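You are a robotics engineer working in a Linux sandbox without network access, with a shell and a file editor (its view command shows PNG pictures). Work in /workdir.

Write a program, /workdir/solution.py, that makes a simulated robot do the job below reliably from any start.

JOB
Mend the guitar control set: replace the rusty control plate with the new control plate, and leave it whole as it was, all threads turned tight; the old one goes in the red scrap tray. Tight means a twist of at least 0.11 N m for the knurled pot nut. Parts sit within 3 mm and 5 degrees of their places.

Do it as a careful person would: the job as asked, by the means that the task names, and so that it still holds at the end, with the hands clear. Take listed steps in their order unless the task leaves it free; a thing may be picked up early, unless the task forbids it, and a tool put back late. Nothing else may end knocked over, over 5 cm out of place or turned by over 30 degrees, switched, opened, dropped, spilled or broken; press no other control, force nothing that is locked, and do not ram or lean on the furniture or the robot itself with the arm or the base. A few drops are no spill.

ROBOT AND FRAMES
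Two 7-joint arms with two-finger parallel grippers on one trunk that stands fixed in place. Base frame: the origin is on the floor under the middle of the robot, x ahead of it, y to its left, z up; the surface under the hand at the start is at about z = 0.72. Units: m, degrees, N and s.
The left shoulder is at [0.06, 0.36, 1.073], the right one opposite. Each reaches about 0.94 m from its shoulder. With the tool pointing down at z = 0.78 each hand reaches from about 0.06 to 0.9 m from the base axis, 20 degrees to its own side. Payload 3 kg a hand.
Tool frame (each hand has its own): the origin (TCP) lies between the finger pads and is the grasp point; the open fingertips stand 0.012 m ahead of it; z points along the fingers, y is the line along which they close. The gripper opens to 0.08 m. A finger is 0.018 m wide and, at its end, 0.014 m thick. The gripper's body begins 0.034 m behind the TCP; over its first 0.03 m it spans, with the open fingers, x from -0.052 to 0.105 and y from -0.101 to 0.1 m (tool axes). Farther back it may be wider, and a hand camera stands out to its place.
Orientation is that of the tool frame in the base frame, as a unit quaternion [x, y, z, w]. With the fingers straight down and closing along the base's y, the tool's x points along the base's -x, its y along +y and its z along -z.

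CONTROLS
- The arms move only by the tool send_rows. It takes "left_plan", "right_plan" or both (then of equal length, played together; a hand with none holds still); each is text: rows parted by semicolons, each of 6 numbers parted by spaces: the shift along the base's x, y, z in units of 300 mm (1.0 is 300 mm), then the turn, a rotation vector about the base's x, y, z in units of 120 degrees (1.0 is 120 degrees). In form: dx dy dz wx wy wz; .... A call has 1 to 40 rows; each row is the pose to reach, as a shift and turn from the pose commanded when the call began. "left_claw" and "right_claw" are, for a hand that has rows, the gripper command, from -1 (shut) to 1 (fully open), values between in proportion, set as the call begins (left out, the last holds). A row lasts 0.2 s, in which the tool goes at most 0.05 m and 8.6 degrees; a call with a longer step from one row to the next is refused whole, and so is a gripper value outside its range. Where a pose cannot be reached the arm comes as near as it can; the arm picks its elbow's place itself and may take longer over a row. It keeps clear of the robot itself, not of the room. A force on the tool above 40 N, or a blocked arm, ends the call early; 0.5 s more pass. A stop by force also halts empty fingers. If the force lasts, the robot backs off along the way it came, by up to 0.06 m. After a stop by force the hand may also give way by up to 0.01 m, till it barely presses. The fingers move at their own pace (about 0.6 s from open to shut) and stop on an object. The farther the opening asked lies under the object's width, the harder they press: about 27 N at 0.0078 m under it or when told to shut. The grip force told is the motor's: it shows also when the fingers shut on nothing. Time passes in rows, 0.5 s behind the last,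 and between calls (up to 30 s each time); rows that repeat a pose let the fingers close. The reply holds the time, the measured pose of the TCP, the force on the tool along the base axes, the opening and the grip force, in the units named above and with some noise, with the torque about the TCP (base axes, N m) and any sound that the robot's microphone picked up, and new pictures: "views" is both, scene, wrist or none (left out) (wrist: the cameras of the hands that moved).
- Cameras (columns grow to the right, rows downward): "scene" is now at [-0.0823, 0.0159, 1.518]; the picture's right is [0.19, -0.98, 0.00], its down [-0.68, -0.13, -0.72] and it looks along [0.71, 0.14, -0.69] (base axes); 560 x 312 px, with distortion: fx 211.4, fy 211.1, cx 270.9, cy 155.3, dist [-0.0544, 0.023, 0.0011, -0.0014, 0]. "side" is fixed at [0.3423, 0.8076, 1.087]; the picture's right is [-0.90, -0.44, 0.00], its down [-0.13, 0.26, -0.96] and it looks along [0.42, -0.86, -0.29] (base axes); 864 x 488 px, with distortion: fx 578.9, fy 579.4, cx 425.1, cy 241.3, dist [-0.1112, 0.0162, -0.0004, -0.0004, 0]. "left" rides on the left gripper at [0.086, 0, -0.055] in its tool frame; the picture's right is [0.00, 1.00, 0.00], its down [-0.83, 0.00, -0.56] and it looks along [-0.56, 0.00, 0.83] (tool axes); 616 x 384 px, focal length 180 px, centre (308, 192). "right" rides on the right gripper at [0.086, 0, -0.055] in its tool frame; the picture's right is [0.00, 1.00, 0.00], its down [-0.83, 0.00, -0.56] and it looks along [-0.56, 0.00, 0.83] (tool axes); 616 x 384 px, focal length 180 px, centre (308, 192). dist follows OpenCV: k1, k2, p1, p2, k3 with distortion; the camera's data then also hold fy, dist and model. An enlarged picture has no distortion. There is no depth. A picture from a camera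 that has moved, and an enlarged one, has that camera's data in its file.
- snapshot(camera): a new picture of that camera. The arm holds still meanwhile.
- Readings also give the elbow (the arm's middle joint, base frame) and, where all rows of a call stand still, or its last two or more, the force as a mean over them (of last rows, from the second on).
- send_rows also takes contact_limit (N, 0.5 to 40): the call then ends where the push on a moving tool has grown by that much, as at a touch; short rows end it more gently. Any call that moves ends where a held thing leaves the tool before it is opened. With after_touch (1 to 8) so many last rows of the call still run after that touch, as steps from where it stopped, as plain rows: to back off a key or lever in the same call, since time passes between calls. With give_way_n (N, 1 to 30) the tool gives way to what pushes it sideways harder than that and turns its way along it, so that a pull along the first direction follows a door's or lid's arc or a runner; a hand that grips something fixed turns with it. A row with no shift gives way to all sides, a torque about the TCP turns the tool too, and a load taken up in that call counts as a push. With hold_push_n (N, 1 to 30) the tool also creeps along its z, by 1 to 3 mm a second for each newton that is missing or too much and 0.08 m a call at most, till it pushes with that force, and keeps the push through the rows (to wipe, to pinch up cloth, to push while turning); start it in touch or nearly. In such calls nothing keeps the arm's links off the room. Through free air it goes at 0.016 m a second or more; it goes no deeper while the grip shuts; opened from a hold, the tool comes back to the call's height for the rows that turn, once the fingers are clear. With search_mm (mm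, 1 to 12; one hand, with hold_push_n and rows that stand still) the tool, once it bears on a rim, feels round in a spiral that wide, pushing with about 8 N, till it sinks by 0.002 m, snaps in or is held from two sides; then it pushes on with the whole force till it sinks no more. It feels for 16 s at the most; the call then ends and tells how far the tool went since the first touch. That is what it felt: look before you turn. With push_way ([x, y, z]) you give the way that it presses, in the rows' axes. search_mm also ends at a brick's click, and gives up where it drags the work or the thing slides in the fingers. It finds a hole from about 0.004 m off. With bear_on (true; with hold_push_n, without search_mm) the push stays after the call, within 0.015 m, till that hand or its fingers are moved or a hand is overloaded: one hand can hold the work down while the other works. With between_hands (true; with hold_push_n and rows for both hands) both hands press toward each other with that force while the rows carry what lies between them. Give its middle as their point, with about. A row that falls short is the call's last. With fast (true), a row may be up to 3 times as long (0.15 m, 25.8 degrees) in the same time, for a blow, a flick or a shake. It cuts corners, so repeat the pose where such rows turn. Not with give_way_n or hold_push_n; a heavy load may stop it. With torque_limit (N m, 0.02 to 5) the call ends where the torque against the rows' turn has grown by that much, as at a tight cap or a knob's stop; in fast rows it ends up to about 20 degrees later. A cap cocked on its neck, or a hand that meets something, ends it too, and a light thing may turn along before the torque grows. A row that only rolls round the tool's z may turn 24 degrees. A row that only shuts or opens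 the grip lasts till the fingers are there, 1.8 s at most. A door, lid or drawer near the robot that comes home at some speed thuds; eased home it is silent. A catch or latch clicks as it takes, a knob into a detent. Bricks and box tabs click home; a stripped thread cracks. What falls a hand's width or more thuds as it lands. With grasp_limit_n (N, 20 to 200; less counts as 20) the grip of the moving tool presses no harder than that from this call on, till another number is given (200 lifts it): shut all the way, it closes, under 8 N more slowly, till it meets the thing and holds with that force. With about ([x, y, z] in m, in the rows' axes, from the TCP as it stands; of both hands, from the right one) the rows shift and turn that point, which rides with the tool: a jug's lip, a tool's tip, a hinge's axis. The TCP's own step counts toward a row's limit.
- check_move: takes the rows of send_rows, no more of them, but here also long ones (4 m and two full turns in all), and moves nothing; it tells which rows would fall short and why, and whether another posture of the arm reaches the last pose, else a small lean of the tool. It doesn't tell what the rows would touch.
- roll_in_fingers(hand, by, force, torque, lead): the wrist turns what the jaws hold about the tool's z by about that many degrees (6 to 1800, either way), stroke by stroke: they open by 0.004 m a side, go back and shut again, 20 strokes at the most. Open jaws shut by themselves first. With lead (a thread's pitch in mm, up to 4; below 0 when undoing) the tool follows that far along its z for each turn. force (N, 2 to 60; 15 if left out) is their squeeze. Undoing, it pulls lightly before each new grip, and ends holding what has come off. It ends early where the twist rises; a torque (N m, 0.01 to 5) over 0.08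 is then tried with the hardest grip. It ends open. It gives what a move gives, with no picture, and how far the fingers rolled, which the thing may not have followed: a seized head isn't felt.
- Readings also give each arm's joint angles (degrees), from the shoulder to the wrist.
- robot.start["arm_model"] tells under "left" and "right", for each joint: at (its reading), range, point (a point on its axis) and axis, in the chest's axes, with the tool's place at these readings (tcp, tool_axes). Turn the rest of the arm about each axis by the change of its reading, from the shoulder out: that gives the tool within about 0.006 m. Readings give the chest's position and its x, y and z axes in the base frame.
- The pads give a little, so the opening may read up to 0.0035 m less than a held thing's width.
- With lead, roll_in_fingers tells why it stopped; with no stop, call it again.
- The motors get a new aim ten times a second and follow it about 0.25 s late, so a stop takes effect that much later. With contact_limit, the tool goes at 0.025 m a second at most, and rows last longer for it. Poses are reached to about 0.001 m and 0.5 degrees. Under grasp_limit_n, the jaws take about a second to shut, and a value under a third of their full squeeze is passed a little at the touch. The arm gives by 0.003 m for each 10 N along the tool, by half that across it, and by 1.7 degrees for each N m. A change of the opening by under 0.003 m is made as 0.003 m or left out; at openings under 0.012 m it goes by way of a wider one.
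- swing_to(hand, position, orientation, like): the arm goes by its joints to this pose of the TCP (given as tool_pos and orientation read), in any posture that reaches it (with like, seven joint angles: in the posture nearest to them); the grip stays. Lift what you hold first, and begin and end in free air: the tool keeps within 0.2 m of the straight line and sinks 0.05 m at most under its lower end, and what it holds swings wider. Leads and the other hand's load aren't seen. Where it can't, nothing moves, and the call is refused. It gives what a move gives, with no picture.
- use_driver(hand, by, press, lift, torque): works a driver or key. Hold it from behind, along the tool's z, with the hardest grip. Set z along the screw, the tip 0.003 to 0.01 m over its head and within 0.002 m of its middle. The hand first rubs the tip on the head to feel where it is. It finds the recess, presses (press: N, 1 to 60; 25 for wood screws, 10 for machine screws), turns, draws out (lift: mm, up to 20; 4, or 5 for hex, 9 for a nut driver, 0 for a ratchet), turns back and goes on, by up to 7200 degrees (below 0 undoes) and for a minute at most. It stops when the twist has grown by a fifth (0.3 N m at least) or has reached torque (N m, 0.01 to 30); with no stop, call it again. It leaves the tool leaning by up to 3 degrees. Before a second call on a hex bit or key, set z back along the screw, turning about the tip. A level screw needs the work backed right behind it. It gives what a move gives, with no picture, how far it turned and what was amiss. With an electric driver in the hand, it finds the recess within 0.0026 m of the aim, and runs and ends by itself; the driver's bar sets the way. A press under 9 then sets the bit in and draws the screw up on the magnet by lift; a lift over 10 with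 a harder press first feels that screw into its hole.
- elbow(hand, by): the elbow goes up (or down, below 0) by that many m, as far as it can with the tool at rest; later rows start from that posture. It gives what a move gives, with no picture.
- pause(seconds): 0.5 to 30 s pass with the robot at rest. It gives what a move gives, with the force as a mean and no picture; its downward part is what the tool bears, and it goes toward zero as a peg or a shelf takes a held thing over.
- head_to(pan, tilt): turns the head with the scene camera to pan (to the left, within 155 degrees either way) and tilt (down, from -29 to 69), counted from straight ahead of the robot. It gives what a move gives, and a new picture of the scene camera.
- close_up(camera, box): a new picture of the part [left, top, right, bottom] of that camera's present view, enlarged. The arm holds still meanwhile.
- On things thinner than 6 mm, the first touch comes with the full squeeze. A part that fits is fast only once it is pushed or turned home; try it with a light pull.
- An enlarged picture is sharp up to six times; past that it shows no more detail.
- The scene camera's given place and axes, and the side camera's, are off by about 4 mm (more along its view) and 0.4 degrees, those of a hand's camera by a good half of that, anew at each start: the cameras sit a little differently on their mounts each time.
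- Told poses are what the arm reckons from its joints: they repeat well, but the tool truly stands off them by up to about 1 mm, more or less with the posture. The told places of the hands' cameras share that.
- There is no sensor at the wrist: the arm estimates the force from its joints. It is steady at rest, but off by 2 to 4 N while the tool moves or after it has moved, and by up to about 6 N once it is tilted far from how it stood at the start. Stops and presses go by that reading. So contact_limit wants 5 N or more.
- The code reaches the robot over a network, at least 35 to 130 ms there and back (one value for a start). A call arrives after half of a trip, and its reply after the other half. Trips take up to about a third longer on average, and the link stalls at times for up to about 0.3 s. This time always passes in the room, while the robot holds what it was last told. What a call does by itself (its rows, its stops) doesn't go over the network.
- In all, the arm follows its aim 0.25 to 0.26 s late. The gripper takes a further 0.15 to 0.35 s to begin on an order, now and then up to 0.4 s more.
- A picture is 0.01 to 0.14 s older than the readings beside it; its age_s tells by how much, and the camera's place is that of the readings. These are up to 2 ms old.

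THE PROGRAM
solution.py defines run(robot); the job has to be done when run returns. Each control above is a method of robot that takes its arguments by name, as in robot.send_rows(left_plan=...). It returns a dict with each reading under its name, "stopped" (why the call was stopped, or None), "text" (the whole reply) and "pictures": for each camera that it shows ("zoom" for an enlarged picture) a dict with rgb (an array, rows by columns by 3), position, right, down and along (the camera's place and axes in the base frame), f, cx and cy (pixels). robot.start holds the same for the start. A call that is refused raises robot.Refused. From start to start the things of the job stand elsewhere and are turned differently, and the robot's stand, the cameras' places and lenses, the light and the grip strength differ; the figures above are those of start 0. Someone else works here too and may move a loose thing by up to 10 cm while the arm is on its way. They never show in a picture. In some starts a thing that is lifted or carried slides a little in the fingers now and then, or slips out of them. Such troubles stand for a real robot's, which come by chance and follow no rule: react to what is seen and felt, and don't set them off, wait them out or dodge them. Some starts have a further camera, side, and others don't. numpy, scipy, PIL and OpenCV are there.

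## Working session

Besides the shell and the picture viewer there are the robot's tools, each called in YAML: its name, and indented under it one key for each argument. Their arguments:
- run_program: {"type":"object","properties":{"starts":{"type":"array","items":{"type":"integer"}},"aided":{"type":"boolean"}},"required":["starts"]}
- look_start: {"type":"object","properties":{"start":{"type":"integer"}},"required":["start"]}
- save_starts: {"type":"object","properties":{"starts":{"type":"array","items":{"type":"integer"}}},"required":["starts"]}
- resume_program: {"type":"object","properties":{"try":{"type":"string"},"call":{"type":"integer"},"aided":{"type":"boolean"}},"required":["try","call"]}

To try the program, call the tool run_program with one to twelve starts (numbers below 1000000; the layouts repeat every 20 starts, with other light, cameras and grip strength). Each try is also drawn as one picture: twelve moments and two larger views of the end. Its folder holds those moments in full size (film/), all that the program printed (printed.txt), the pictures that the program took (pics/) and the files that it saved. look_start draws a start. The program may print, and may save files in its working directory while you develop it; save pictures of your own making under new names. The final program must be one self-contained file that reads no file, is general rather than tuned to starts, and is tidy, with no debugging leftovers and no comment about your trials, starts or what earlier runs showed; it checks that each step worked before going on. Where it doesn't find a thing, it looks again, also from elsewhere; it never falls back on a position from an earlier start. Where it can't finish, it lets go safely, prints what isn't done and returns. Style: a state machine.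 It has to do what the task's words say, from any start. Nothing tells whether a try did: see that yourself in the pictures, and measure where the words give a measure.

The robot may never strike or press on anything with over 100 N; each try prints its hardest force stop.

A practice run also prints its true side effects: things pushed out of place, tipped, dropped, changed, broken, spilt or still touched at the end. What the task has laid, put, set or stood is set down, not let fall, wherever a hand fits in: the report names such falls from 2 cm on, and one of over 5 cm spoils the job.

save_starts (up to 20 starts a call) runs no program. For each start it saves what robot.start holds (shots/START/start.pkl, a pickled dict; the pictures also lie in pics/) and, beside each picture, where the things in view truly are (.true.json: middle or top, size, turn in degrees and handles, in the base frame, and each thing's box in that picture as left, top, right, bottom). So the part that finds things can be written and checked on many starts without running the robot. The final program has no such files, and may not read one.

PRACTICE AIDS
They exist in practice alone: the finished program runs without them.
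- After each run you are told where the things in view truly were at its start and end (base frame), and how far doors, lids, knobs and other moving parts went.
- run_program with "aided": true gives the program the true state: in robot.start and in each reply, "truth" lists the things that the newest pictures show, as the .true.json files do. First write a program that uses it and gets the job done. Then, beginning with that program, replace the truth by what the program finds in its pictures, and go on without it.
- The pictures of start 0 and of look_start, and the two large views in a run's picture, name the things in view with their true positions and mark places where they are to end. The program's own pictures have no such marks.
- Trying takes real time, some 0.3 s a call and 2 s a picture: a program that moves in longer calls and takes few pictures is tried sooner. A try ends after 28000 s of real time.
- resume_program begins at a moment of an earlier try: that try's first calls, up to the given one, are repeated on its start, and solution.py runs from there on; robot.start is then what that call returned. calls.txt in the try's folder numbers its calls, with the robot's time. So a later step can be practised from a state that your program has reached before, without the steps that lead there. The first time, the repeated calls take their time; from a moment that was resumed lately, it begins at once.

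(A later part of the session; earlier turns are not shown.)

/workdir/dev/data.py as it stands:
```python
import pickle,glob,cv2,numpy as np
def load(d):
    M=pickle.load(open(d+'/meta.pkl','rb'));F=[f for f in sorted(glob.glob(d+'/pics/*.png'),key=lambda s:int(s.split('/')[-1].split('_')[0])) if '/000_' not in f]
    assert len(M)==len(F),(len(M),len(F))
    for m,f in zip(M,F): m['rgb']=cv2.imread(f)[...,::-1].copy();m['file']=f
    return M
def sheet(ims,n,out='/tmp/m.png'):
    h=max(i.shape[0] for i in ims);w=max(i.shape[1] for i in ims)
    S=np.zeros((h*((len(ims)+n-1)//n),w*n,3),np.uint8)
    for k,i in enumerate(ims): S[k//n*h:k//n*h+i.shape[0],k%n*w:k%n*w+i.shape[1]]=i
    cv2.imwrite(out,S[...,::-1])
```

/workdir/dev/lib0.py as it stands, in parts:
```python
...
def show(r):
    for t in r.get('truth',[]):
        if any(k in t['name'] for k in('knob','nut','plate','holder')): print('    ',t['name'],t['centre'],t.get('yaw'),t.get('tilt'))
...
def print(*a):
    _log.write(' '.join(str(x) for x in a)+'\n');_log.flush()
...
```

View /tmp/m.png

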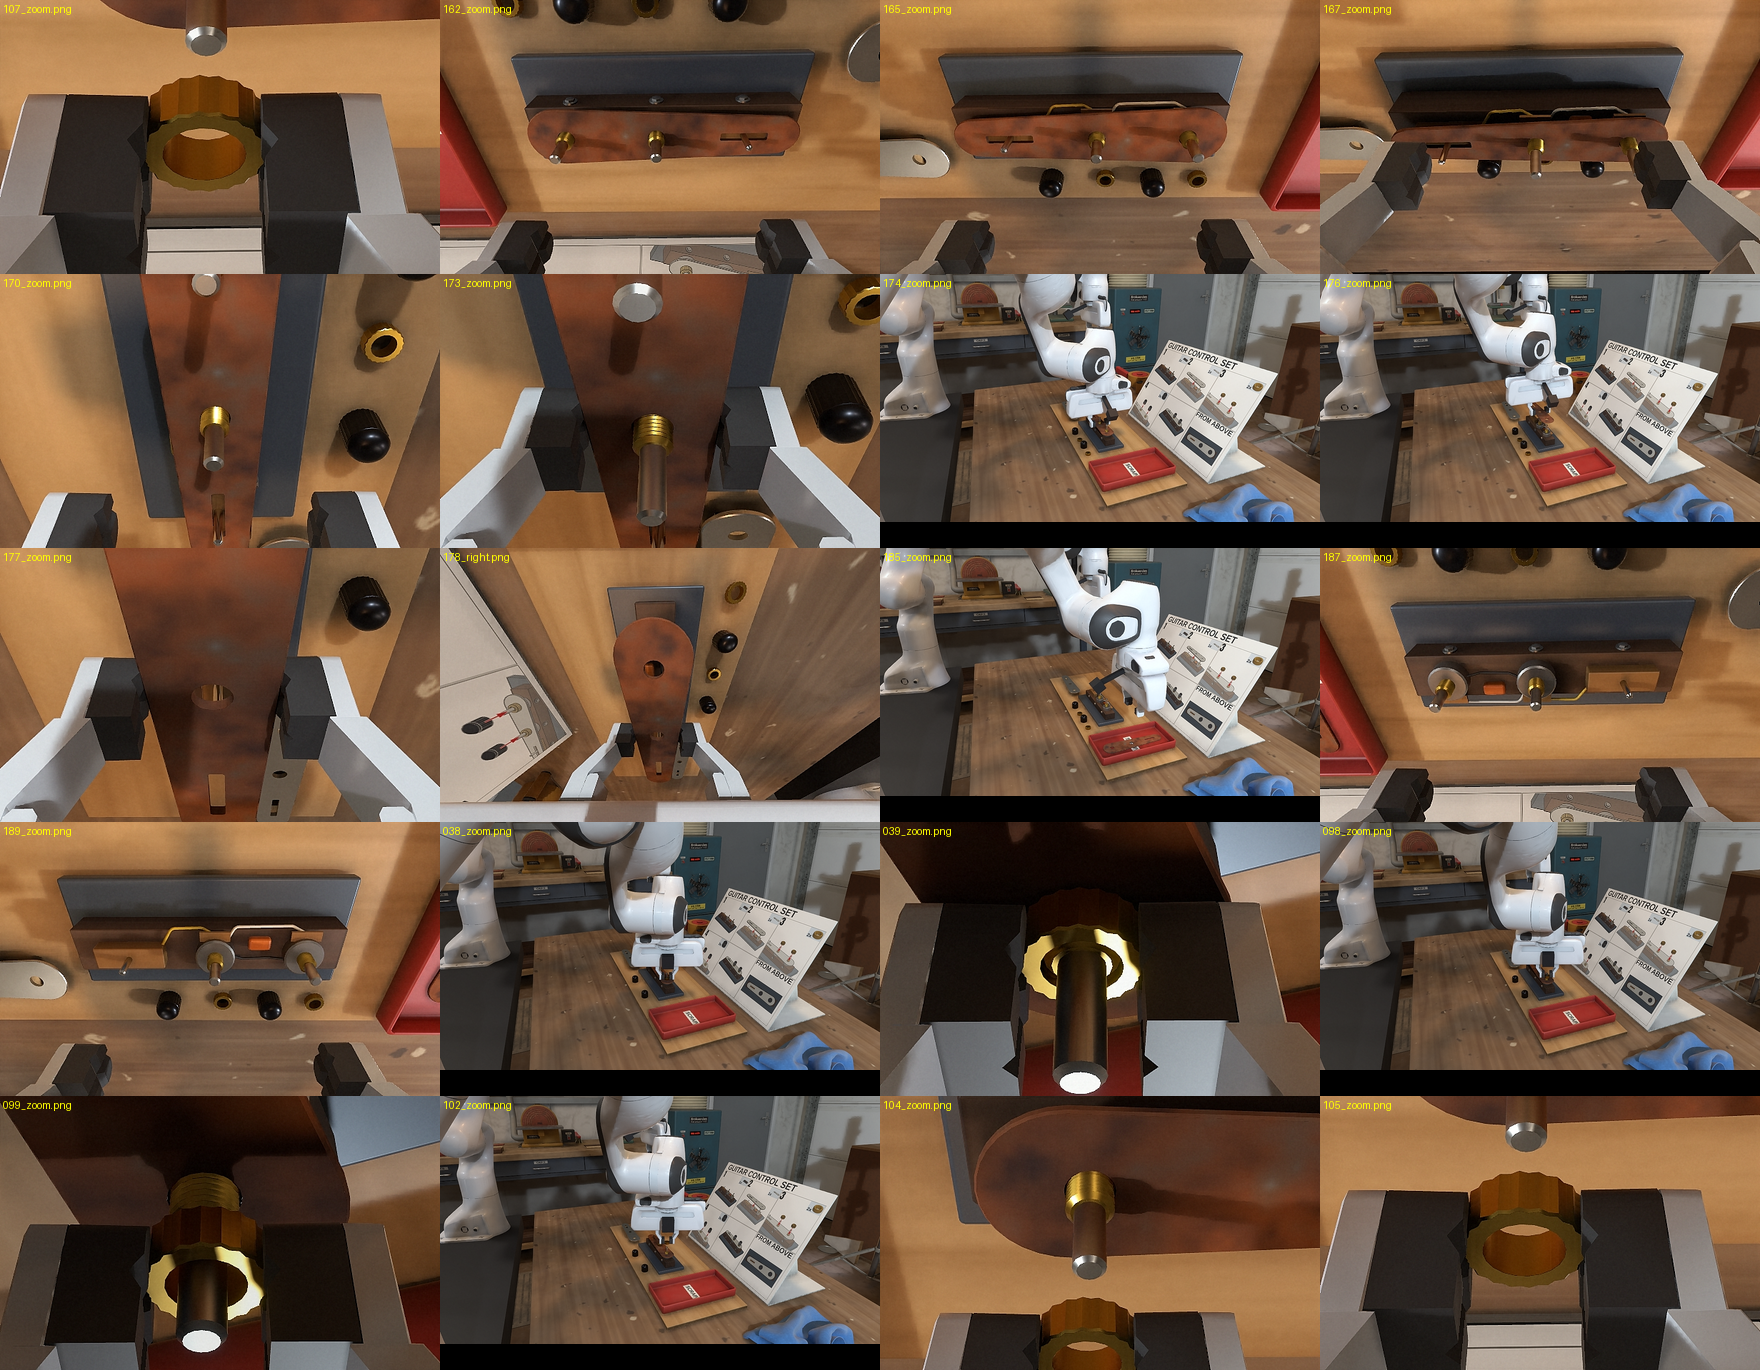

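```bash
mkdir -p /workdir/dev/src && cd /workdir/dev/src && cat > a_head.py <<'EOF'
"""Replace the rusty plate of a guitar control set.

A state machine pulls the two knobs, undoes the two nuts, lays the old plate in the scrap tray, fits the new plate,
tightens the nuts and pushes the knobs home. Things are found by fitting their outlines to the hand cameras' pictures.

Lengths are in metres and angles in degrees. A pose is (x, y, z, roll, pitch, yaw) in the base frame. A hand's heading
is the level direction in which its camera looks; the fingers close across it.
"""
import cv2
import numpy as np
from scipy.spatial.transform import Rotation

MM = 0.001
UP = np.array([0.0, 0.0, 1.0])
BOARD_Z = 0.729

FINGERS_DOWN = Rotation.from_quat([0, 1, 0, 0])
CAMERA_PLACE = np.array([0.086, 0.0, -0.055])
CAMERA_AXES = np.array([[0, 1, 0], [-0.8268, 0, -0.5625], [-0.5625, 0, 0.8268]])
CAMERA_FOCAL, CAMERA_HALF = 180.0, np.array([308, 192])
FINGERTIP = 12.5 * MM
REACH = 0.785

POTS = (58 * MM, 4 * MM)
PLATE_SEAT, NUT_SEAT, BUSH_TOP, KNOB_SEAT, SHAFT_TOP = 41 * MM, 43 * MM, 50 * MM, 51 * MM, 64 * MM
PITCH = 0.8 * MM


# ---------------------------------------------------------------- geometry

def wrap(angle, period=360.0):
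    return (angle + period / 2) % period - period / 2


def direction(angle):
    return np.array([np.cos(np.radians(angle)), np.sin(np.radians(angle)), 0.0])


def bearing(vector):
    return float(np.degrees(np.arctan2(vector[1], vector[0])))


def apart(a, b):
    """Level distance between two points."""
    return float(np.hypot(a[0] - b[0], a[1] - b[1]))


def turn_of(pose):
    return Rotation.from_euler("xyz", pose[3:], degrees=True)


def pose_of(position, turn):
    return np.r_[position, turn.as_euler("xyz", degrees=True)]


def level_pose(position, yaw=0.0):
    return np.r_[position[:3], 0.0, 0.0, yaw]


def point_on(pose, along=0.0, across=0.0, height=0.0):
    return pose[:3] + turn_of(pose).apply([along, across, height])


# ---------------------------------------------------------------- shapes
# A shape is a list of (kind, vertices), nearest the camera first. A "solid" shows its silhouette and hides what
# follows, a "cover" only hides, and a "loop" is a closed edge. The builders take millimetres.

def ring(radius, z, along=0.0, corners=32):
    angles = np.linspace(0, 2 * np.pi, corners, endpoint=False)
    return np.c_[along + radius * np.cos(angles), radius * np.sin(angles), np.full(corners, z)] * MM


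def lathe(*profile):
    return np.vstack([ring(radius, z) for radius, z in profile])


def rectangle(length, width, z, along=0.0):
    return np.array([[along + x * length / 2, y * width / 2, z] for x, y in ((1, 1), (-1, 1), (-1, -1), (1, -1))]) * MM


def block(length, width, bottom, top, bevel=0.0):
    return np.vstack([rectangle(length, width, bottom), rectangle(length, width, top - bevel),
                      rectangle(length - 2 * bevel, width - 2 * bevel, top)])


def hull(points):
    return points[cv2.convexHull(points[:, :2].astype(np.float32), returnPoints=False)[:, 0]]


def shifted(shape, along=0.0, height=0.0):
    return [(kind, vertices + [along, 0, height]) for kind, vertices in shape]


def placed(shape, pose):
    turn = turn_of(pose).as_matrix()
    return [(kind, vertices @ turn.T + pose[:3]) for kind, vertices in shape]


def fingers(opening):
    """What the gripper hides, in the tool frame."""
    half = opening / MM / 2
    sections = ((-0.5, 15, 9.7, 12.5), (-0.5, 15, 9.7, -8), (3, 28, 12, -30), (0, 30, 12, -46))
    covers = [np.array([[x * depth, side * (half + y), z] for inner, outer, depth, z in pair
                        for x in (-1, 1) for y in (inner, outer)]) * MM
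              for side in (-1, 1) for pair in zip(sections, sections[1:])]
    return [("cover", vertices) for vertices in covers + [block(50, 200, -50, -38)]]


PLATE_RIM = hull(np.vstack([ring(19, 2, 62, 48), ring(13, 2, -68, 48)]))
PLATE_CUTS = [ring(5.3, 2, 58), ring(5.3, 2, 4), rectangle(28, 5, 2, -48.1)]
PLATE = [("loop", cut) for cut in PLATE_CUTS] + [("solid", np.vstack([PLATE_RIM, PLATE_RIM - 2 * MM * UP]))]
KNOB = [("solid", lathe((9.7, 0), (9.7, 12), (9.0, 15.4), (7.1, 18.1), (4.9, 19.5), (2.4, 20)))]
NUT = [("loop", ring(5.2, 6)), ("loop", ring(7.8, 6)), ("solid", lathe((7.8, 0), (7.8, 6)))]
SHAFT = [("loop", ring(2.15, 64)), ("solid", lathe((3, 50), (3, 63.2), (2.15, 64)))]
BUSH = [("solid", lathe((4.75, 43), (4.75, 50)))]
STAND = [("cover", block(170, 32, 9, 41)), ("solid", block(190, 80, 0, 10.2, 1.1))]
TRAY = [("loop", rectangle(192, 92, 22)), ("solid", block(200, 100, 0, 22, 1))]

PLATE_OUTLINES = [[PLATE_RIM] + PLATE_CUTS]
STAND_OUTLINES = [[rectangle(190, 80, 9)], [PLATE_RIM + PLATE_SEAT * UP]]
TRAY_OUTLINES = [[rectangle(199, 99, 22)]]

EOF
cat > b_vision.py <<'EOF'

# ---------------------------------------------------------------- vision

class View:
    """A hand camera's picture with the pose of the hand that took it."""

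    def __init__(self, picture, position, turn, opening, mount):
        self.image = cv2.GaussianBlur(np.asarray(picture["rgb"], np.float32)[..., :3], (0, 0), 0.8)
        self.focal, self.centre = picture["f"], np.array([picture["cx"], picture["cy"]]) - 0.5
        self.position, self.turn = position, turn
        self.set_mount(mount)
        self.open_sight = np.ones(self.image.shape[:2], np.uint8)
        for _, vertices in placed(fingers(opening), pose_of(position, turn)):
            hide(self.open_sight, self.project(vertices))

    def set_mount(self, mount):
        """The mount is the camera's shift and rotation vector from its nominal place, in the tool frame."""
        self.eye = self.position + self.turn.apply(CAMERA_PLACE + mount[:3])
        self.axes = CAMERA_AXES @ (self.turn * Rotation.from_rotvec(mount[3:], degrees=True)).as_matrix().T

    def project(self, points):
        seen = (points - self.eye) @ self.axes.T
        return self.focal * seen[..., :2] / np.maximum(seen[..., 2:], 1e-3) + self.centre

    def colours(self, pixels):
        pixels = pixels.astype(np.float32)
        return cv2.remap(self.image, pixels[..., 0], pixels[..., 1], cv2.INTER_LINEAR, borderMode=cv2.BORDER_REPLICATE)

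    def shows(self, pixels, sight=None):
        sight = self.open_sight if sight is None else sight
        inner = np.clip(pixels, 3, np.array(sight.shape[::-1]) - 4)
        index = inner.round().astype(int)
        return (inner == pixels).all(-1) & (sight[index[..., 1], index[..., 0]] > 0)

    def overhead(self, grid, z):
        """The picture laid on the level plane at z, and where it is valid."""
        pixels = self.project(np.dstack([grid, np.full(grid.shape[:2], z)]))
        valid = cv2.erode(self.shows(pixels).astype(np.uint8), np.ones((3, 3), np.uint8))
        return self.colours(pixels), valid.astype(np.float32)


def hide(sight, pixels):
    outline = cv2.convexHull(np.clip(pixels, -5000, 5000).round().astype(np.int32))
    cv2.fillConvexPoly(sight, outline, 0)
    cv2.polylines(sight, [outline], True, 0, 4)


def stations(line, spacing):
    """Even steps along a line: their segments, shares of those, and normals."""
    steps = np.diff(line, axis=0)
    lengths = np.linalg.norm(steps, axis=1) + 1e-9
    run = np.r_[0, np.cumsum(lengths)]
    marks = np.arange(min(spacing, run[-1]) / 2, min(run[-1], 2000 * spacing), spacing)
    segment = np.clip(np.searchsorted(run, marks) - 1, 0, len(steps) - 1)
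    normals = steps[segment][:, ::-1] * [1, -1] / lengths[segment, None]
    return segment, ((marks - run[segment]) / lengths[segment])[:, None], normals


def visible_edges(view, shape, pose):
    """Points on the edges that the view should show, in the shape's frame, and their normals in the picture."""
    sight, points, normals = view.open_sight.copy(), [], []
    for (kind, own), (_, vertices) in zip(shape, placed(shape, pose)):
        pixels = view.project(vertices)
        order = np.arange(len(own))
        if kind != "loop":
            order = cv2.convexHull(pixels.astype(np.float32), returnPoints=False)[:, 0]
        if kind != "cover":
            order = np.r_[order, order[0]]
            segment, share, across = stations(pixels[order], 4.0)
            spots = own[order[segment]] * (1 - share) + own[order[segment + 1]] * share
            shown = view.shows(view.project(pose[:3] + turn_of(pose).apply(spots)), sight)
            points.append(spots[shown])
            normals.append(across[shown])
        if kind != "loop":
            hide(sight, pixels)
    return np.vstack(points), np.vstack(normals)


def nearest_edges(view, pixels, normals, reach):
    """How far along each normal the picture has an edge, and how clear that edge is."""
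    if not len(pixels):
        return np.zeros(0), np.zeros(0)
    offsets = np.arange(-reach - 1.5, reach + 1.6, 0.5)
    colours = view.colours(pixels[:, None] + normals[:, None] * offsets[None, :, None])
    slope = np.linalg.norm(colours[:, 4:] - colours[:, :-4], axis=2)
    contrast = slope / (np.linalg.norm(colours[:, 2:-2], axis=2) + 60)
    before, here, after, offsets = slope[:, :-2], slope[:, 1:-1], slope[:, 2:], offsets[3:-3]
    merit = np.minimum(contrast[:, 1:-1], 0.25) ** 0.7 * (here >= before) * (here > after)
    best = np.arange(len(pixels)), (merit * np.exp(-(offsets / reach) ** 2)).argmax(1)
    fine = 0.25 * (before - after)[best] / np.minimum((before - 2 * here + after)[best], -1e-6)
    found = merit[best] > 0
    return found * (offsets[best[1]] + fine), found * np.clip(contrast[:, 1:-1][best] / 0.12, 0, 1)


def fit(views, shape, pose, spread, reaches=(12, 8, 6, 4, 3, 2, 2), mount=None):
    """Moves a pose, within its spread, till the shape's edges lie on the pictures' edges.

    Returns the pose and the share of the edges that the pictures confirm. A mount that is given is fitted too,
    in place.
    """
    first = np.r_[pose, [] if mount is None else mount]
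    spread = np.r_[spread, [] if mount is None else [3 * MM, 3 * MM, 1.5 * MM, 0.4, 0.4, 0.4]]
    state, free = first.copy(), np.flatnonzero(spread)

    def pixels_at(values, edges):
        for view in views if mount is not None else ():
            view.set_mount(values[6:])
        turn = turn_of(values[:6]).as_matrix()
        return [view.project(points @ turn.T + values[:3]) for view, (points, _) in zip(views, edges)]

    for reach in reaches:
        edges = [visible_edges(view, shape, state[:6]) for view in views]
        normals = np.vstack([across for _, across in edges])
        if len(normals) < 15:
            return np.array(pose, float), 0.0
        pixels = pixels_at(state, edges)
        misses, clarity = np.hstack([nearest_edges(view, spots, across, reach)
                                     for view, spots, (_, across) in zip(views, pixels, edges)])
        nudged = [np.vstack(pixels_at(state + nudge, edges)) for nudge in 1e-3 * np.diag(spread)[free]]
        slopes = np.array([((spots - np.vstack(pixels)) * normals).sum(1) / 1e-3 for spots in nudged]).T
        step, strayed = np.zeros(len(free)), (state - first)[free] / spread[free]
        for softness in (reach / 2, reach / 3, reach / 4, reach / 4):
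            weights = clarity / (1 + ((misses - slopes @ step) / max(softness, 0.6)) ** 2) ** 2 / 4
            step = np.linalg.solve(slopes.T @ (slopes * weights[:, None]) + np.eye(len(free)),
                                   slopes.T @ (weights * misses) - strayed)
        state[free] += step * spread[free]
        pixels_at(state, edges)
    if mount is not None:
        mount[:] = state[6:]
    return state[:6], float(np.mean(clarity * (abs(misses - slopes @ step) < 1.2)))


def level_grid(centre, radius, cell):
    steps = np.arange(-radius, radius + cell / 2, cell)
    return np.dstack(np.meshgrid(centre[0] + steps, centre[1] + steps))


def edge_field(views, grid, z):
    """The strength and doubled direction of the edges on a level plane, as the mean of the views."""
    total, count = 0.0, 0.0
    for view in views:
        colours, valid = view.overhead(grid, z)
        down, across = np.gradient(np.log(colours + 20), axis=(0, 1))
        xx, yy, xy = (across ** 2).sum(2), (down ** 2).sum(2), (across * down).sum(2)
        total = total + np.dstack([xx - yy, 2 * xy]) * (valid / (xx + yy + 0.008))[..., None]
        count = count + valid
    return cv2.GaussianBlur((total / np.maximum(count, 1)[..., None]).astype(np.float32), (0, 0), 1.0)


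def stencil(loops, yaw, cell):
    """What edge_field holds round outlines that are turned by yaw."""
    size = int(max(np.linalg.norm(loop[:, :2], axis=1).max() for loop in loops) / cell) + 2
    kernel = np.zeros((2 * size + 1, 2 * size + 1, 2), np.float32)
    for loop in loops:
        line = Rotation.from_euler("z", yaw, degrees=True).apply(np.vstack([loop, loop[0]]))[:, :2] / cell + size
        segment, share, normals = stations(line, 0.5)
        column, row = (line[segment] * (1 - share) + line[segment + 1] * share).round().astype(int).T
        np.add.at(kernel, (row, column), np.c_[normals[:, 0] ** 2 - normals[:, 1] ** 2, 2 * normals.prod(1)])
    return kernel / np.linalg.norm(kernel, axis=2).sum()


def candidates(views, outlines, centre, radius, cell, yaws, count=4):
    """The likeliest level poses at the centre's height of a thing whose outlines are grouped by plane."""
    grid = level_grid(centre, radius, cell)
    fields = [edge_field(views, grid, centre[2] + loops[0][0, 2]) for loops in outlines]
    merit, best_yaw = np.full(grid.shape[:2], -1.0), np.zeros(grid.shape[:2])
    for yaw in yaws:
        kernels = [stencil(loops, yaw, cell) for loops in outlines]
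        match = sum(cv2.filter2D(field[..., k], -1, kernel[..., k], borderType=cv2.BORDER_CONSTANT)
                    for field, kernel in zip(fields, kernels) for k in (0, 1)) / len(outlines)
        best_yaw[match > merit] = yaw
        merit = np.maximum(merit, match)
    found = []
    for _ in range(count):
        index = np.unravel_index(merit.argmax(), merit.shape)
        found.append((level_pose(np.r_[grid[index], centre[2]], best_yaw[index]), float(merit[index])))
        merit[np.linalg.norm(grid - grid[index], axis=2) < 10 * cell] = -1.0
    return found

EOF
cd .. && cat > t1.py <<'EOF'
import pickle,json,time,sys
exec(open('src/a_head.py').read()+open('src/b_vision.py').read())
from data import sheet
np.set_printoptions(precision=1,suppress=True,linewidth=170)
for s in range(20):
    S=pickle.load(open(f'../shots/{s}/start.pkl','rb'))
    T={t['name']:t for t in json.load(open(f'../shots/{s}/pics/000_scene.true.json'))['things']}
    for h in('left','right'):T.update({t['name']:t for t in json.load(open(f'../shots/{s}/pics/000_{h}.true.json'))['things']})
    V=[View(S['pictures'][h],np.array(S[h+'_tool_pos']),Rotation.from_quat(S[h+'_orientation']),S[h+'_width'],np.zeros(6)) for h in('left','right')]
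    o=f'{s:2d} ';t0=time.time()
    for name,ol,z in(('rusty control plate',STAND_OUTLINES,BOARD_Z),('new control plate',PLATE_OUTLINES,BOARD_Z+.009),('red scrap tray',TRAY_OUTLINES,BOARD_Z)):
        C=candidates(V,ol,[.62,0,z],.42,.002,range(-180,180,4))
        c=T[name]['centre']
        o+=' | '+' '.join(f"{m:.2f}{'*' if apart(p,c)<.012 else ' '}" for p,m in C)+f' {(C[0][0][:2]-c[:2])*1000} {C[0][0][5]}'
    print(o,round(time.time()-t0,1))
EOF
python3 t1.py
```

```text
 0  | 0.43* 0.42  0.37  0.37  [-3.  0.] -92.0 | 0.45  0.44  0.42  0.39  [   9. -181.] 92.0 | 0.61* 0.48  0.39  0.38  [-1.  2.] -180.0 14.5
 1  | 0.49* 0.36  0.34  0.34  [-1.  0.] -88.0 | 0.45  0.44* 0.44  0.39  [   9. -181.] 92.0 | 0.62* 0.43  0.38  0.35  [-5. -2.] -180.0 14.3
 2  | 0.49* 0.39  0.37  0.36  [-3. -2.] -88.0 | 0.35  0.34  0.34* 0.33  [   9. -183.] 92.0 | 0.72* 0.46  0.45  0.45  [-3. -2.] -180.0 14.3
 3  | 0.51* 0.37  0.37  0.32  [-1.  2.] -92.0 | 0.42* 0.41  0.40  0.36  [1. 1.] -88.0 | 0.55* 0.37  0.35  0.33  [-5.  6.] -180.0 14.1
 4  | 0.54* 0.43  0.41  0.35  [-1.  0.] -92.0 | 0.55* 0.45  0.44  0.38  [ 1. -1.] -92.0 | 0.62* 0.38  0.37  0.36  [-3.  2.] -180.0 12.8
 5  | 0.51* 0.44  0.41  0.36  [-1. -6.] -92.0 | 0.38  0.37  0.36  0.36  [  15. -187.] 88.0 | 0.55* 0.40  0.39  0.37  [-1. -2.] -180.0 13.3
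 6  | 0.42* 0.38  0.35  0.34  [ 1. -2.] -92.0 | 0.41* 0.37  0.37  0.33  [ 1. -3.] -88.0 | 0.60* 0.39  0.38  0.35  [-3. -2.] -180.0 14.0
 7  | 0.43* 0.42  0.40  0.36  [-1.  0.] -92.0 | 0.42  0.41  0.38* 0.38  [   9. -179.] 92.0 | 0.67* 0.49  0.46  0.45  [-5.  0.] -180.0 14.6
 8  | 0.49* 0.38  0.38  0.38  [-1.  4.] -92.0 | 0.62* 0.40  0.39  0.38  [-1.  1.] -92.0 | 0.61* 0.38  0.37  0.37  [-1.  2.] -180.0 13.9
 9  | 0.52* 0.41  0.41  0.34  [-3.  0.] -92.0 | 0.54* 0.41  0.40  0.37  [-1. -1.] -92.0 | 0.67* 0.45  0.40  0.34  [-7.  2.] -180.0 13.8
10  | 0.50* 0.39  0.36  0.33  [-5.  0.] -92.0 | 0.46* 0.40  0.39  0.35  [-5.  1.] -88.0 | 0.63* 0.40  0.39  0.37  [-7.  2.] -180.0 13.7
11  | 0.49* 0.42  0.37  0.33  [ 1. -2.] -92.0 | 0.46* 0.35  0.35  0.35  [ 3. -1.] -88.0 | 0.45* 0.31  0.30  0.30  [-5.  0.] -180.0 14.3
12  | 0.51* 0.41  0.40  0.36  [-1.  0.] -88.0 | 0.48* 0.40  0.39  0.33  [-1. -1.] -92.0 | 0.69* 0.48  0.44  0.41  [-3.  0.] -180.0 14.3
13  | 0.50* 0.40  0.37  0.36  [1. 0.] -88.0 | 0.47* 0.41  0.40  0.35  [1. 1.] -88.0 | 0.64* 0.46  0.46  0.44  [-3.  2.] -180.0 12.5
14  | 0.52* 0.43  0.42  0.39  [-3.  4.] -92.0 | 0.52* 0.36  0.35  0.35  [-1.  3.] -92.0 | 0.49* 0.42  0.32  0.31  [-3.  2.] -180.0 12.9
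15  | 0.47* 0.36  0.36  0.35  [-1. -2.] -92.0 | 0.44* 0.42  0.40  0.36  [-1. -1.] -88.0 | 0.66* 0.48  0.45  0.41  [-7. -2.] -180.0 12.5
16  | 0.53* 0.44  0.42  0.37  [1. 2.] -92.0 | 0.60* 0.40  0.38  0.37  [3. 3.] -88.0 | 0.58* 0.39  0.38  0.37  [-1.  4.] -180.0 13.5
17  | 0.55* 0.43  0.41  0.38  [ 1. -2.] -88.0 | 0.41  0.41* 0.39  0.39  [ 169. -357.] 88.0 | 0.61* 0.47  0.41  0.37  [3. 0.] -180.0 14.8
18  | 0.47* 0.38  0.37  0.36  [-3. -2.] -88.0 | 0.47* 0.41  0.41  0.40  [-3. -3.] -92.0 | 0.70* 0.46  0.42  0.37  [-3. -2.] -180.0 14.1
19  | 0.45* 0.34  0.33  0.32  [1. 0.] -88.0 | 0.44  0.43  0.41* 0.39  [  11. -181.] 88.0 | 0.67* 0.48  0.42  0.40  [-3. -2.] -180.0 14.0
```

```bash
cd /workdir/dev/src && python3 - <<'EOF'
s=open('a_head.py').read()
i=s.index('PLATE_OUTLINES =')
s=s[:i]+'''# What a search looks for: level outlines, and weights on log red, green and blue that tell the thing from the bench.
Look = namedtuple("Look", "outlines tint cell yaw_period")
HOLDER_LOOK = Look([rectangle(190, 80, 9), PLATE_RIM + PLATE_SEAT * UP], (-1, 0, 0.3), 2.5 * MM, 360)
TRAY_LOOK = Look([rectangle(199, 99, 22)], (1, -1, 0), 2.5 * MM, 180)
NEW_LOOK = Look([PLATE_RIM], (-1, 0, 1), 2 * MM, 360)
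RUSTY_LOOK = Look([PLATE_RIM], (1, -1.4, 0), 2 * MM, 360)
KNOB_LOOK = Look([ring(11, 10)], (-0.5, 0, 0), 1.5 * MM, 1)
NUT_LOOK = Look([ring(7.8, 5), ring(5.2, 6)], (0, 0, -1), 0.7 * MM, 1)

'''
s=s.replace('import cv2\n','from collections import namedtuple\n\nimport cv2\n')
open('a_head.py','w').write(s)
s=open('b_vision.py').read()
i=s.index('def edge_field')
s=s[:i]+'''def level_maps(views, grid, z):
    """The views' mean log colours on a level plane, their edges (strength and doubled direction), and what they show."""
    logs, edges, count = 0.0, 0.0, 0.0
    for view in views:
        colours, valid = view.overhead(grid, z)
        colours, valid = np.log(colours + 20), valid[..., None]
        down, across = np.gradient(colours, axis=(0, 1))
        xx, yy, xy = (across ** 2).sum(2), (down ** 2).sum(2), (across * down).sum(2)
        edges = edges + np.dstack([xx - yy, 2 * xy]) / (xx + yy + 0.008)[..., None] * valid
        logs, count = logs + colours * valid, count + valid
    share = 1 / np.maximum(count, 1)
    return logs * share, cv2.GaussianBlur(edges * share, (0, 0), 1.0), np.minimum(count[..., 0], 1)


def stencils(outline, yaw, cell):
    """The edges of an outline that is turned by yaw, the area within it and a band round it."""
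    size = int(np.linalg.norm(outline[:, :2], axis=1).max() / cell) + 6
    line = Rotation.from_euler("z", yaw, degrees=True).apply(np.vstack([outline, outline[0]]))[:, :2] / cell + size
    segment, share, normals = stations(line, 0.5)
    column, row = (line[segment] * (1 - share) + line[segment + 1] * share).round().astype(int).T
    edges = np.zeros((2 * size + 1, 2 * size + 1, 2), np.float32)
    np.add.at(edges, (row, column), np.c_[normals[:, 0] ** 2 - normals[:, 1] ** 2, 2 * normals.prod(1)])
    area = cv2.fillConvexPoly(np.zeros(edges.shape[:2], np.float32), line.round().astype(np.int32), 1.0)
    band = cv2.dilate(area, np.ones((9, 9), np.uint8)) - cv2.dilate(area, np.ones((3, 3), np.uint8))
    return edges / len(segment), area / area.sum(), band / band.sum()


def overlap(field, stencil):
    return cv2.filter2D(field.astype(np.float32), -1, stencil, borderType=cv2.BORDER_CONSTANT)


def candidates(views, look, centre, radius, count=3):
    """The likeliest level poses, at the centre's height, of a thing with that look, each with its merit."""
    grid = level_grid(centre, radius, look.cell)
    maps = [level_maps(views, grid, centre[2] + outline[0, 2]) for outline in look.outlines]
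    logs, _, shown = maps[0]
    tint = logs @ look.tint
    tint = (tint - np.median(tint[shown > 0])) * shown if shown.any() else shown
    merit, best_yaw = np.full(shown.shape, -1.0), np.zeros(shown.shape)
    for yaw in range(0, look.yaw_period, 5):
        edges, areas, bands = zip(*(stencils(outline, yaw, look.cell) for outline in look.outlines))
        match = sum(overlap(field[..., k], stencil[..., k])
                    for (_, field, _), stencil in zip(maps, edges) for k in (0, 1)) / len(maps)
        match += 0.4 * np.tanh(overlap(tint, areas[0] - bands[0]) / 0.5)
        best_yaw[match > merit] = wrap(yaw)
        merit = np.maximum(merit, match)
    found = []
    for _ in range(count):
        index = np.unravel_index(merit.argmax(), merit.shape)
        found.append((level_pose(np.r_[grid[index], centre[2]], best_yaw[index]), float(merit[index])))
        merit[np.linalg.norm(grid - grid[index], axis=2) < 14 * look.cell] = -1.0
    return found

'''
open('b_vision.py','w').write(s)
EOF
cd .. && sed -i 's/STAND_OUTLINES/HOLDER_LOOK/;s/PLATE_OUTLINES/NEW_LOOK/;s/TRAY_OUTLINES/TRAY_LOOK/;s/,.42,.002,range(-180,180,4))/,.36)/' t1.py && python3 t1.py
```

```text
 0  | 0.74* 0.55  0.48  [-5.  0.] -90.0 | 0.82  0.78  0.65  [   9. -181.] 90.0 | 0.89* 0.54  0.50  [-2.5  2.5] 0.0 5.4
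 1  | 0.83* 0.57  0.54  [-2.5  0. ] -90.0 | 0.84  0.84  0.74* [   9. -179.] 90.0 | 0.93* 0.52  0.52  [-5.  -2.5] 0.0 5.4
 2  | 0.84* 0.61  0.60  [-2.5 -2.5] -90.0 | 0.73  0.70  0.59  [   9. -183.] 90.0 | 0.97* 0.63  0.51  [-2.5 -2.5] 0.0 5.2
 3  | 0.84* 0.61  0.54  [0.  2.5] -90.0 | 0.77  0.75  0.72* [  11. -179.] 90.0 | 0.83* 0.52  0.47  [-5.  5.] 0.0 5.2
 4  | 0.89* 0.63  0.59  [0. 0.] -90.0 | 0.96* 0.83  0.80  [ 1. -1.] -90.0 | 0.88* 0.56  0.52  [0.  2.5] 0.0 5.2
 5  | 0.84* 0.63  0.61  [ 0.  -2.5] -90.0 | 0.73  0.70  0.61* [  15. -179.] 90.0 | 0.80* 0.53  0.50  [-2.5 -2.5] 0.0 5.1
 6  | 0.75* 0.52  0.51  [0. 0.] -90.0 | 0.76* 0.72  0.70  [ 1. -3.] -90.0 | 0.90* 0.50  0.49  [-2.5  0. ] 0.0 5.1
 7  | 0.75* 0.52  0.48  [-2.5  0. ] -90.0 | 0.76  0.76  0.72* [  11. -179.] 90.0 | 0.93* 0.57  0.55  [-5.  0.] 0.0 5.1
 8  | 0.85* 0.61  0.60  [-2.5  2.5] -90.0 | 1.03* 0.78  0.78  [-1.  1.] -90.0 | 0.90* 0.53  0.47  [-2.5  2.5] 0.0 5.0
 9  | 0.85* 0.59  0.59  [-2.5  0. ] -90.0 | 0.95* 0.78  0.78  [-1. -1.] -90.0 | 0.93* 0.53  0.50  [-5.   2.5] 0.0 4.9
10  | 0.83* 0.56  0.55  [-5.  0.] -90.0 | 0.83* 0.76  0.75  [-5. -1.] -90.0 | 0.92* 0.56  0.53  [-7.5  2.5] 0.0 4.9
11  | 0.80* 0.59  0.57  [0. 0.] -90.0 | 0.85* 0.71  0.69  [ 3. -1.] -90.0 | 0.72* 0.42  0.42  [-2.5  0. ] 0.0 5.1
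12  | 0.86* 0.62  0.61  [0. 0.] -90.0 | 0.89* 0.76  0.75  [-1. -1.] -90.0 | 0.98* 0.57  0.54  [-2.5  0. ] 0.0 5.9
13  | 0.85* 0.59  0.56  [0. 0.] -90.0 | 0.87* 0.77  0.76  [1. 1.] -90.0 | 0.91* 0.51  0.48  [-2.5  2.5] 0.0 4.9
14  | 0.88* 0.65  0.62  [-2.5  2.5] -90.0 | 0.82* 0.69  0.67  [-1.  3.] -90.0 | 0.75* 0.47  0.41  [-2.5  0. ] 0.0 4.8
15  | 0.80* 0.57  0.55  [ 0.  -2.5] -90.0 | 0.81* 0.78  0.76  [-1. -1.] -90.0 | 0.94* 0.57  0.54  [-5.  -2.5] 0.0 4.9
16  | 0.87* 0.63  0.62  [2.5 2.5] -90.0 | 1.01* 0.80  0.77  [3. 3.] -90.0 | 0.84* 0.51  0.46  [0. 5.] 0.0 4.9
17  | 0.89* 0.62  0.62  [ 2.5 -2.5] -90.0 | 0.78  0.76  0.63* [  15. -183.] 90.0 | 0.90* 0.52  0.48  [2.5 0. ] 0.0 4.8
18  | 0.81* 0.58  0.56  [-2.5 -2.5] -90.0 | 0.90* 0.79  0.77  [-3. -3.] -90.0 | 0.97* 0.66  0.51  [-2.5 -2.5] 0.0 4.8
19  | 0.77* 0.52  0.52  [0. 0.] -90.0 | 0.82  0.82  0.70* [  11. -211.] -90.0 | 0.95* 0.55  0.55  [-2.5 -2.5] 0.0 5.2
```

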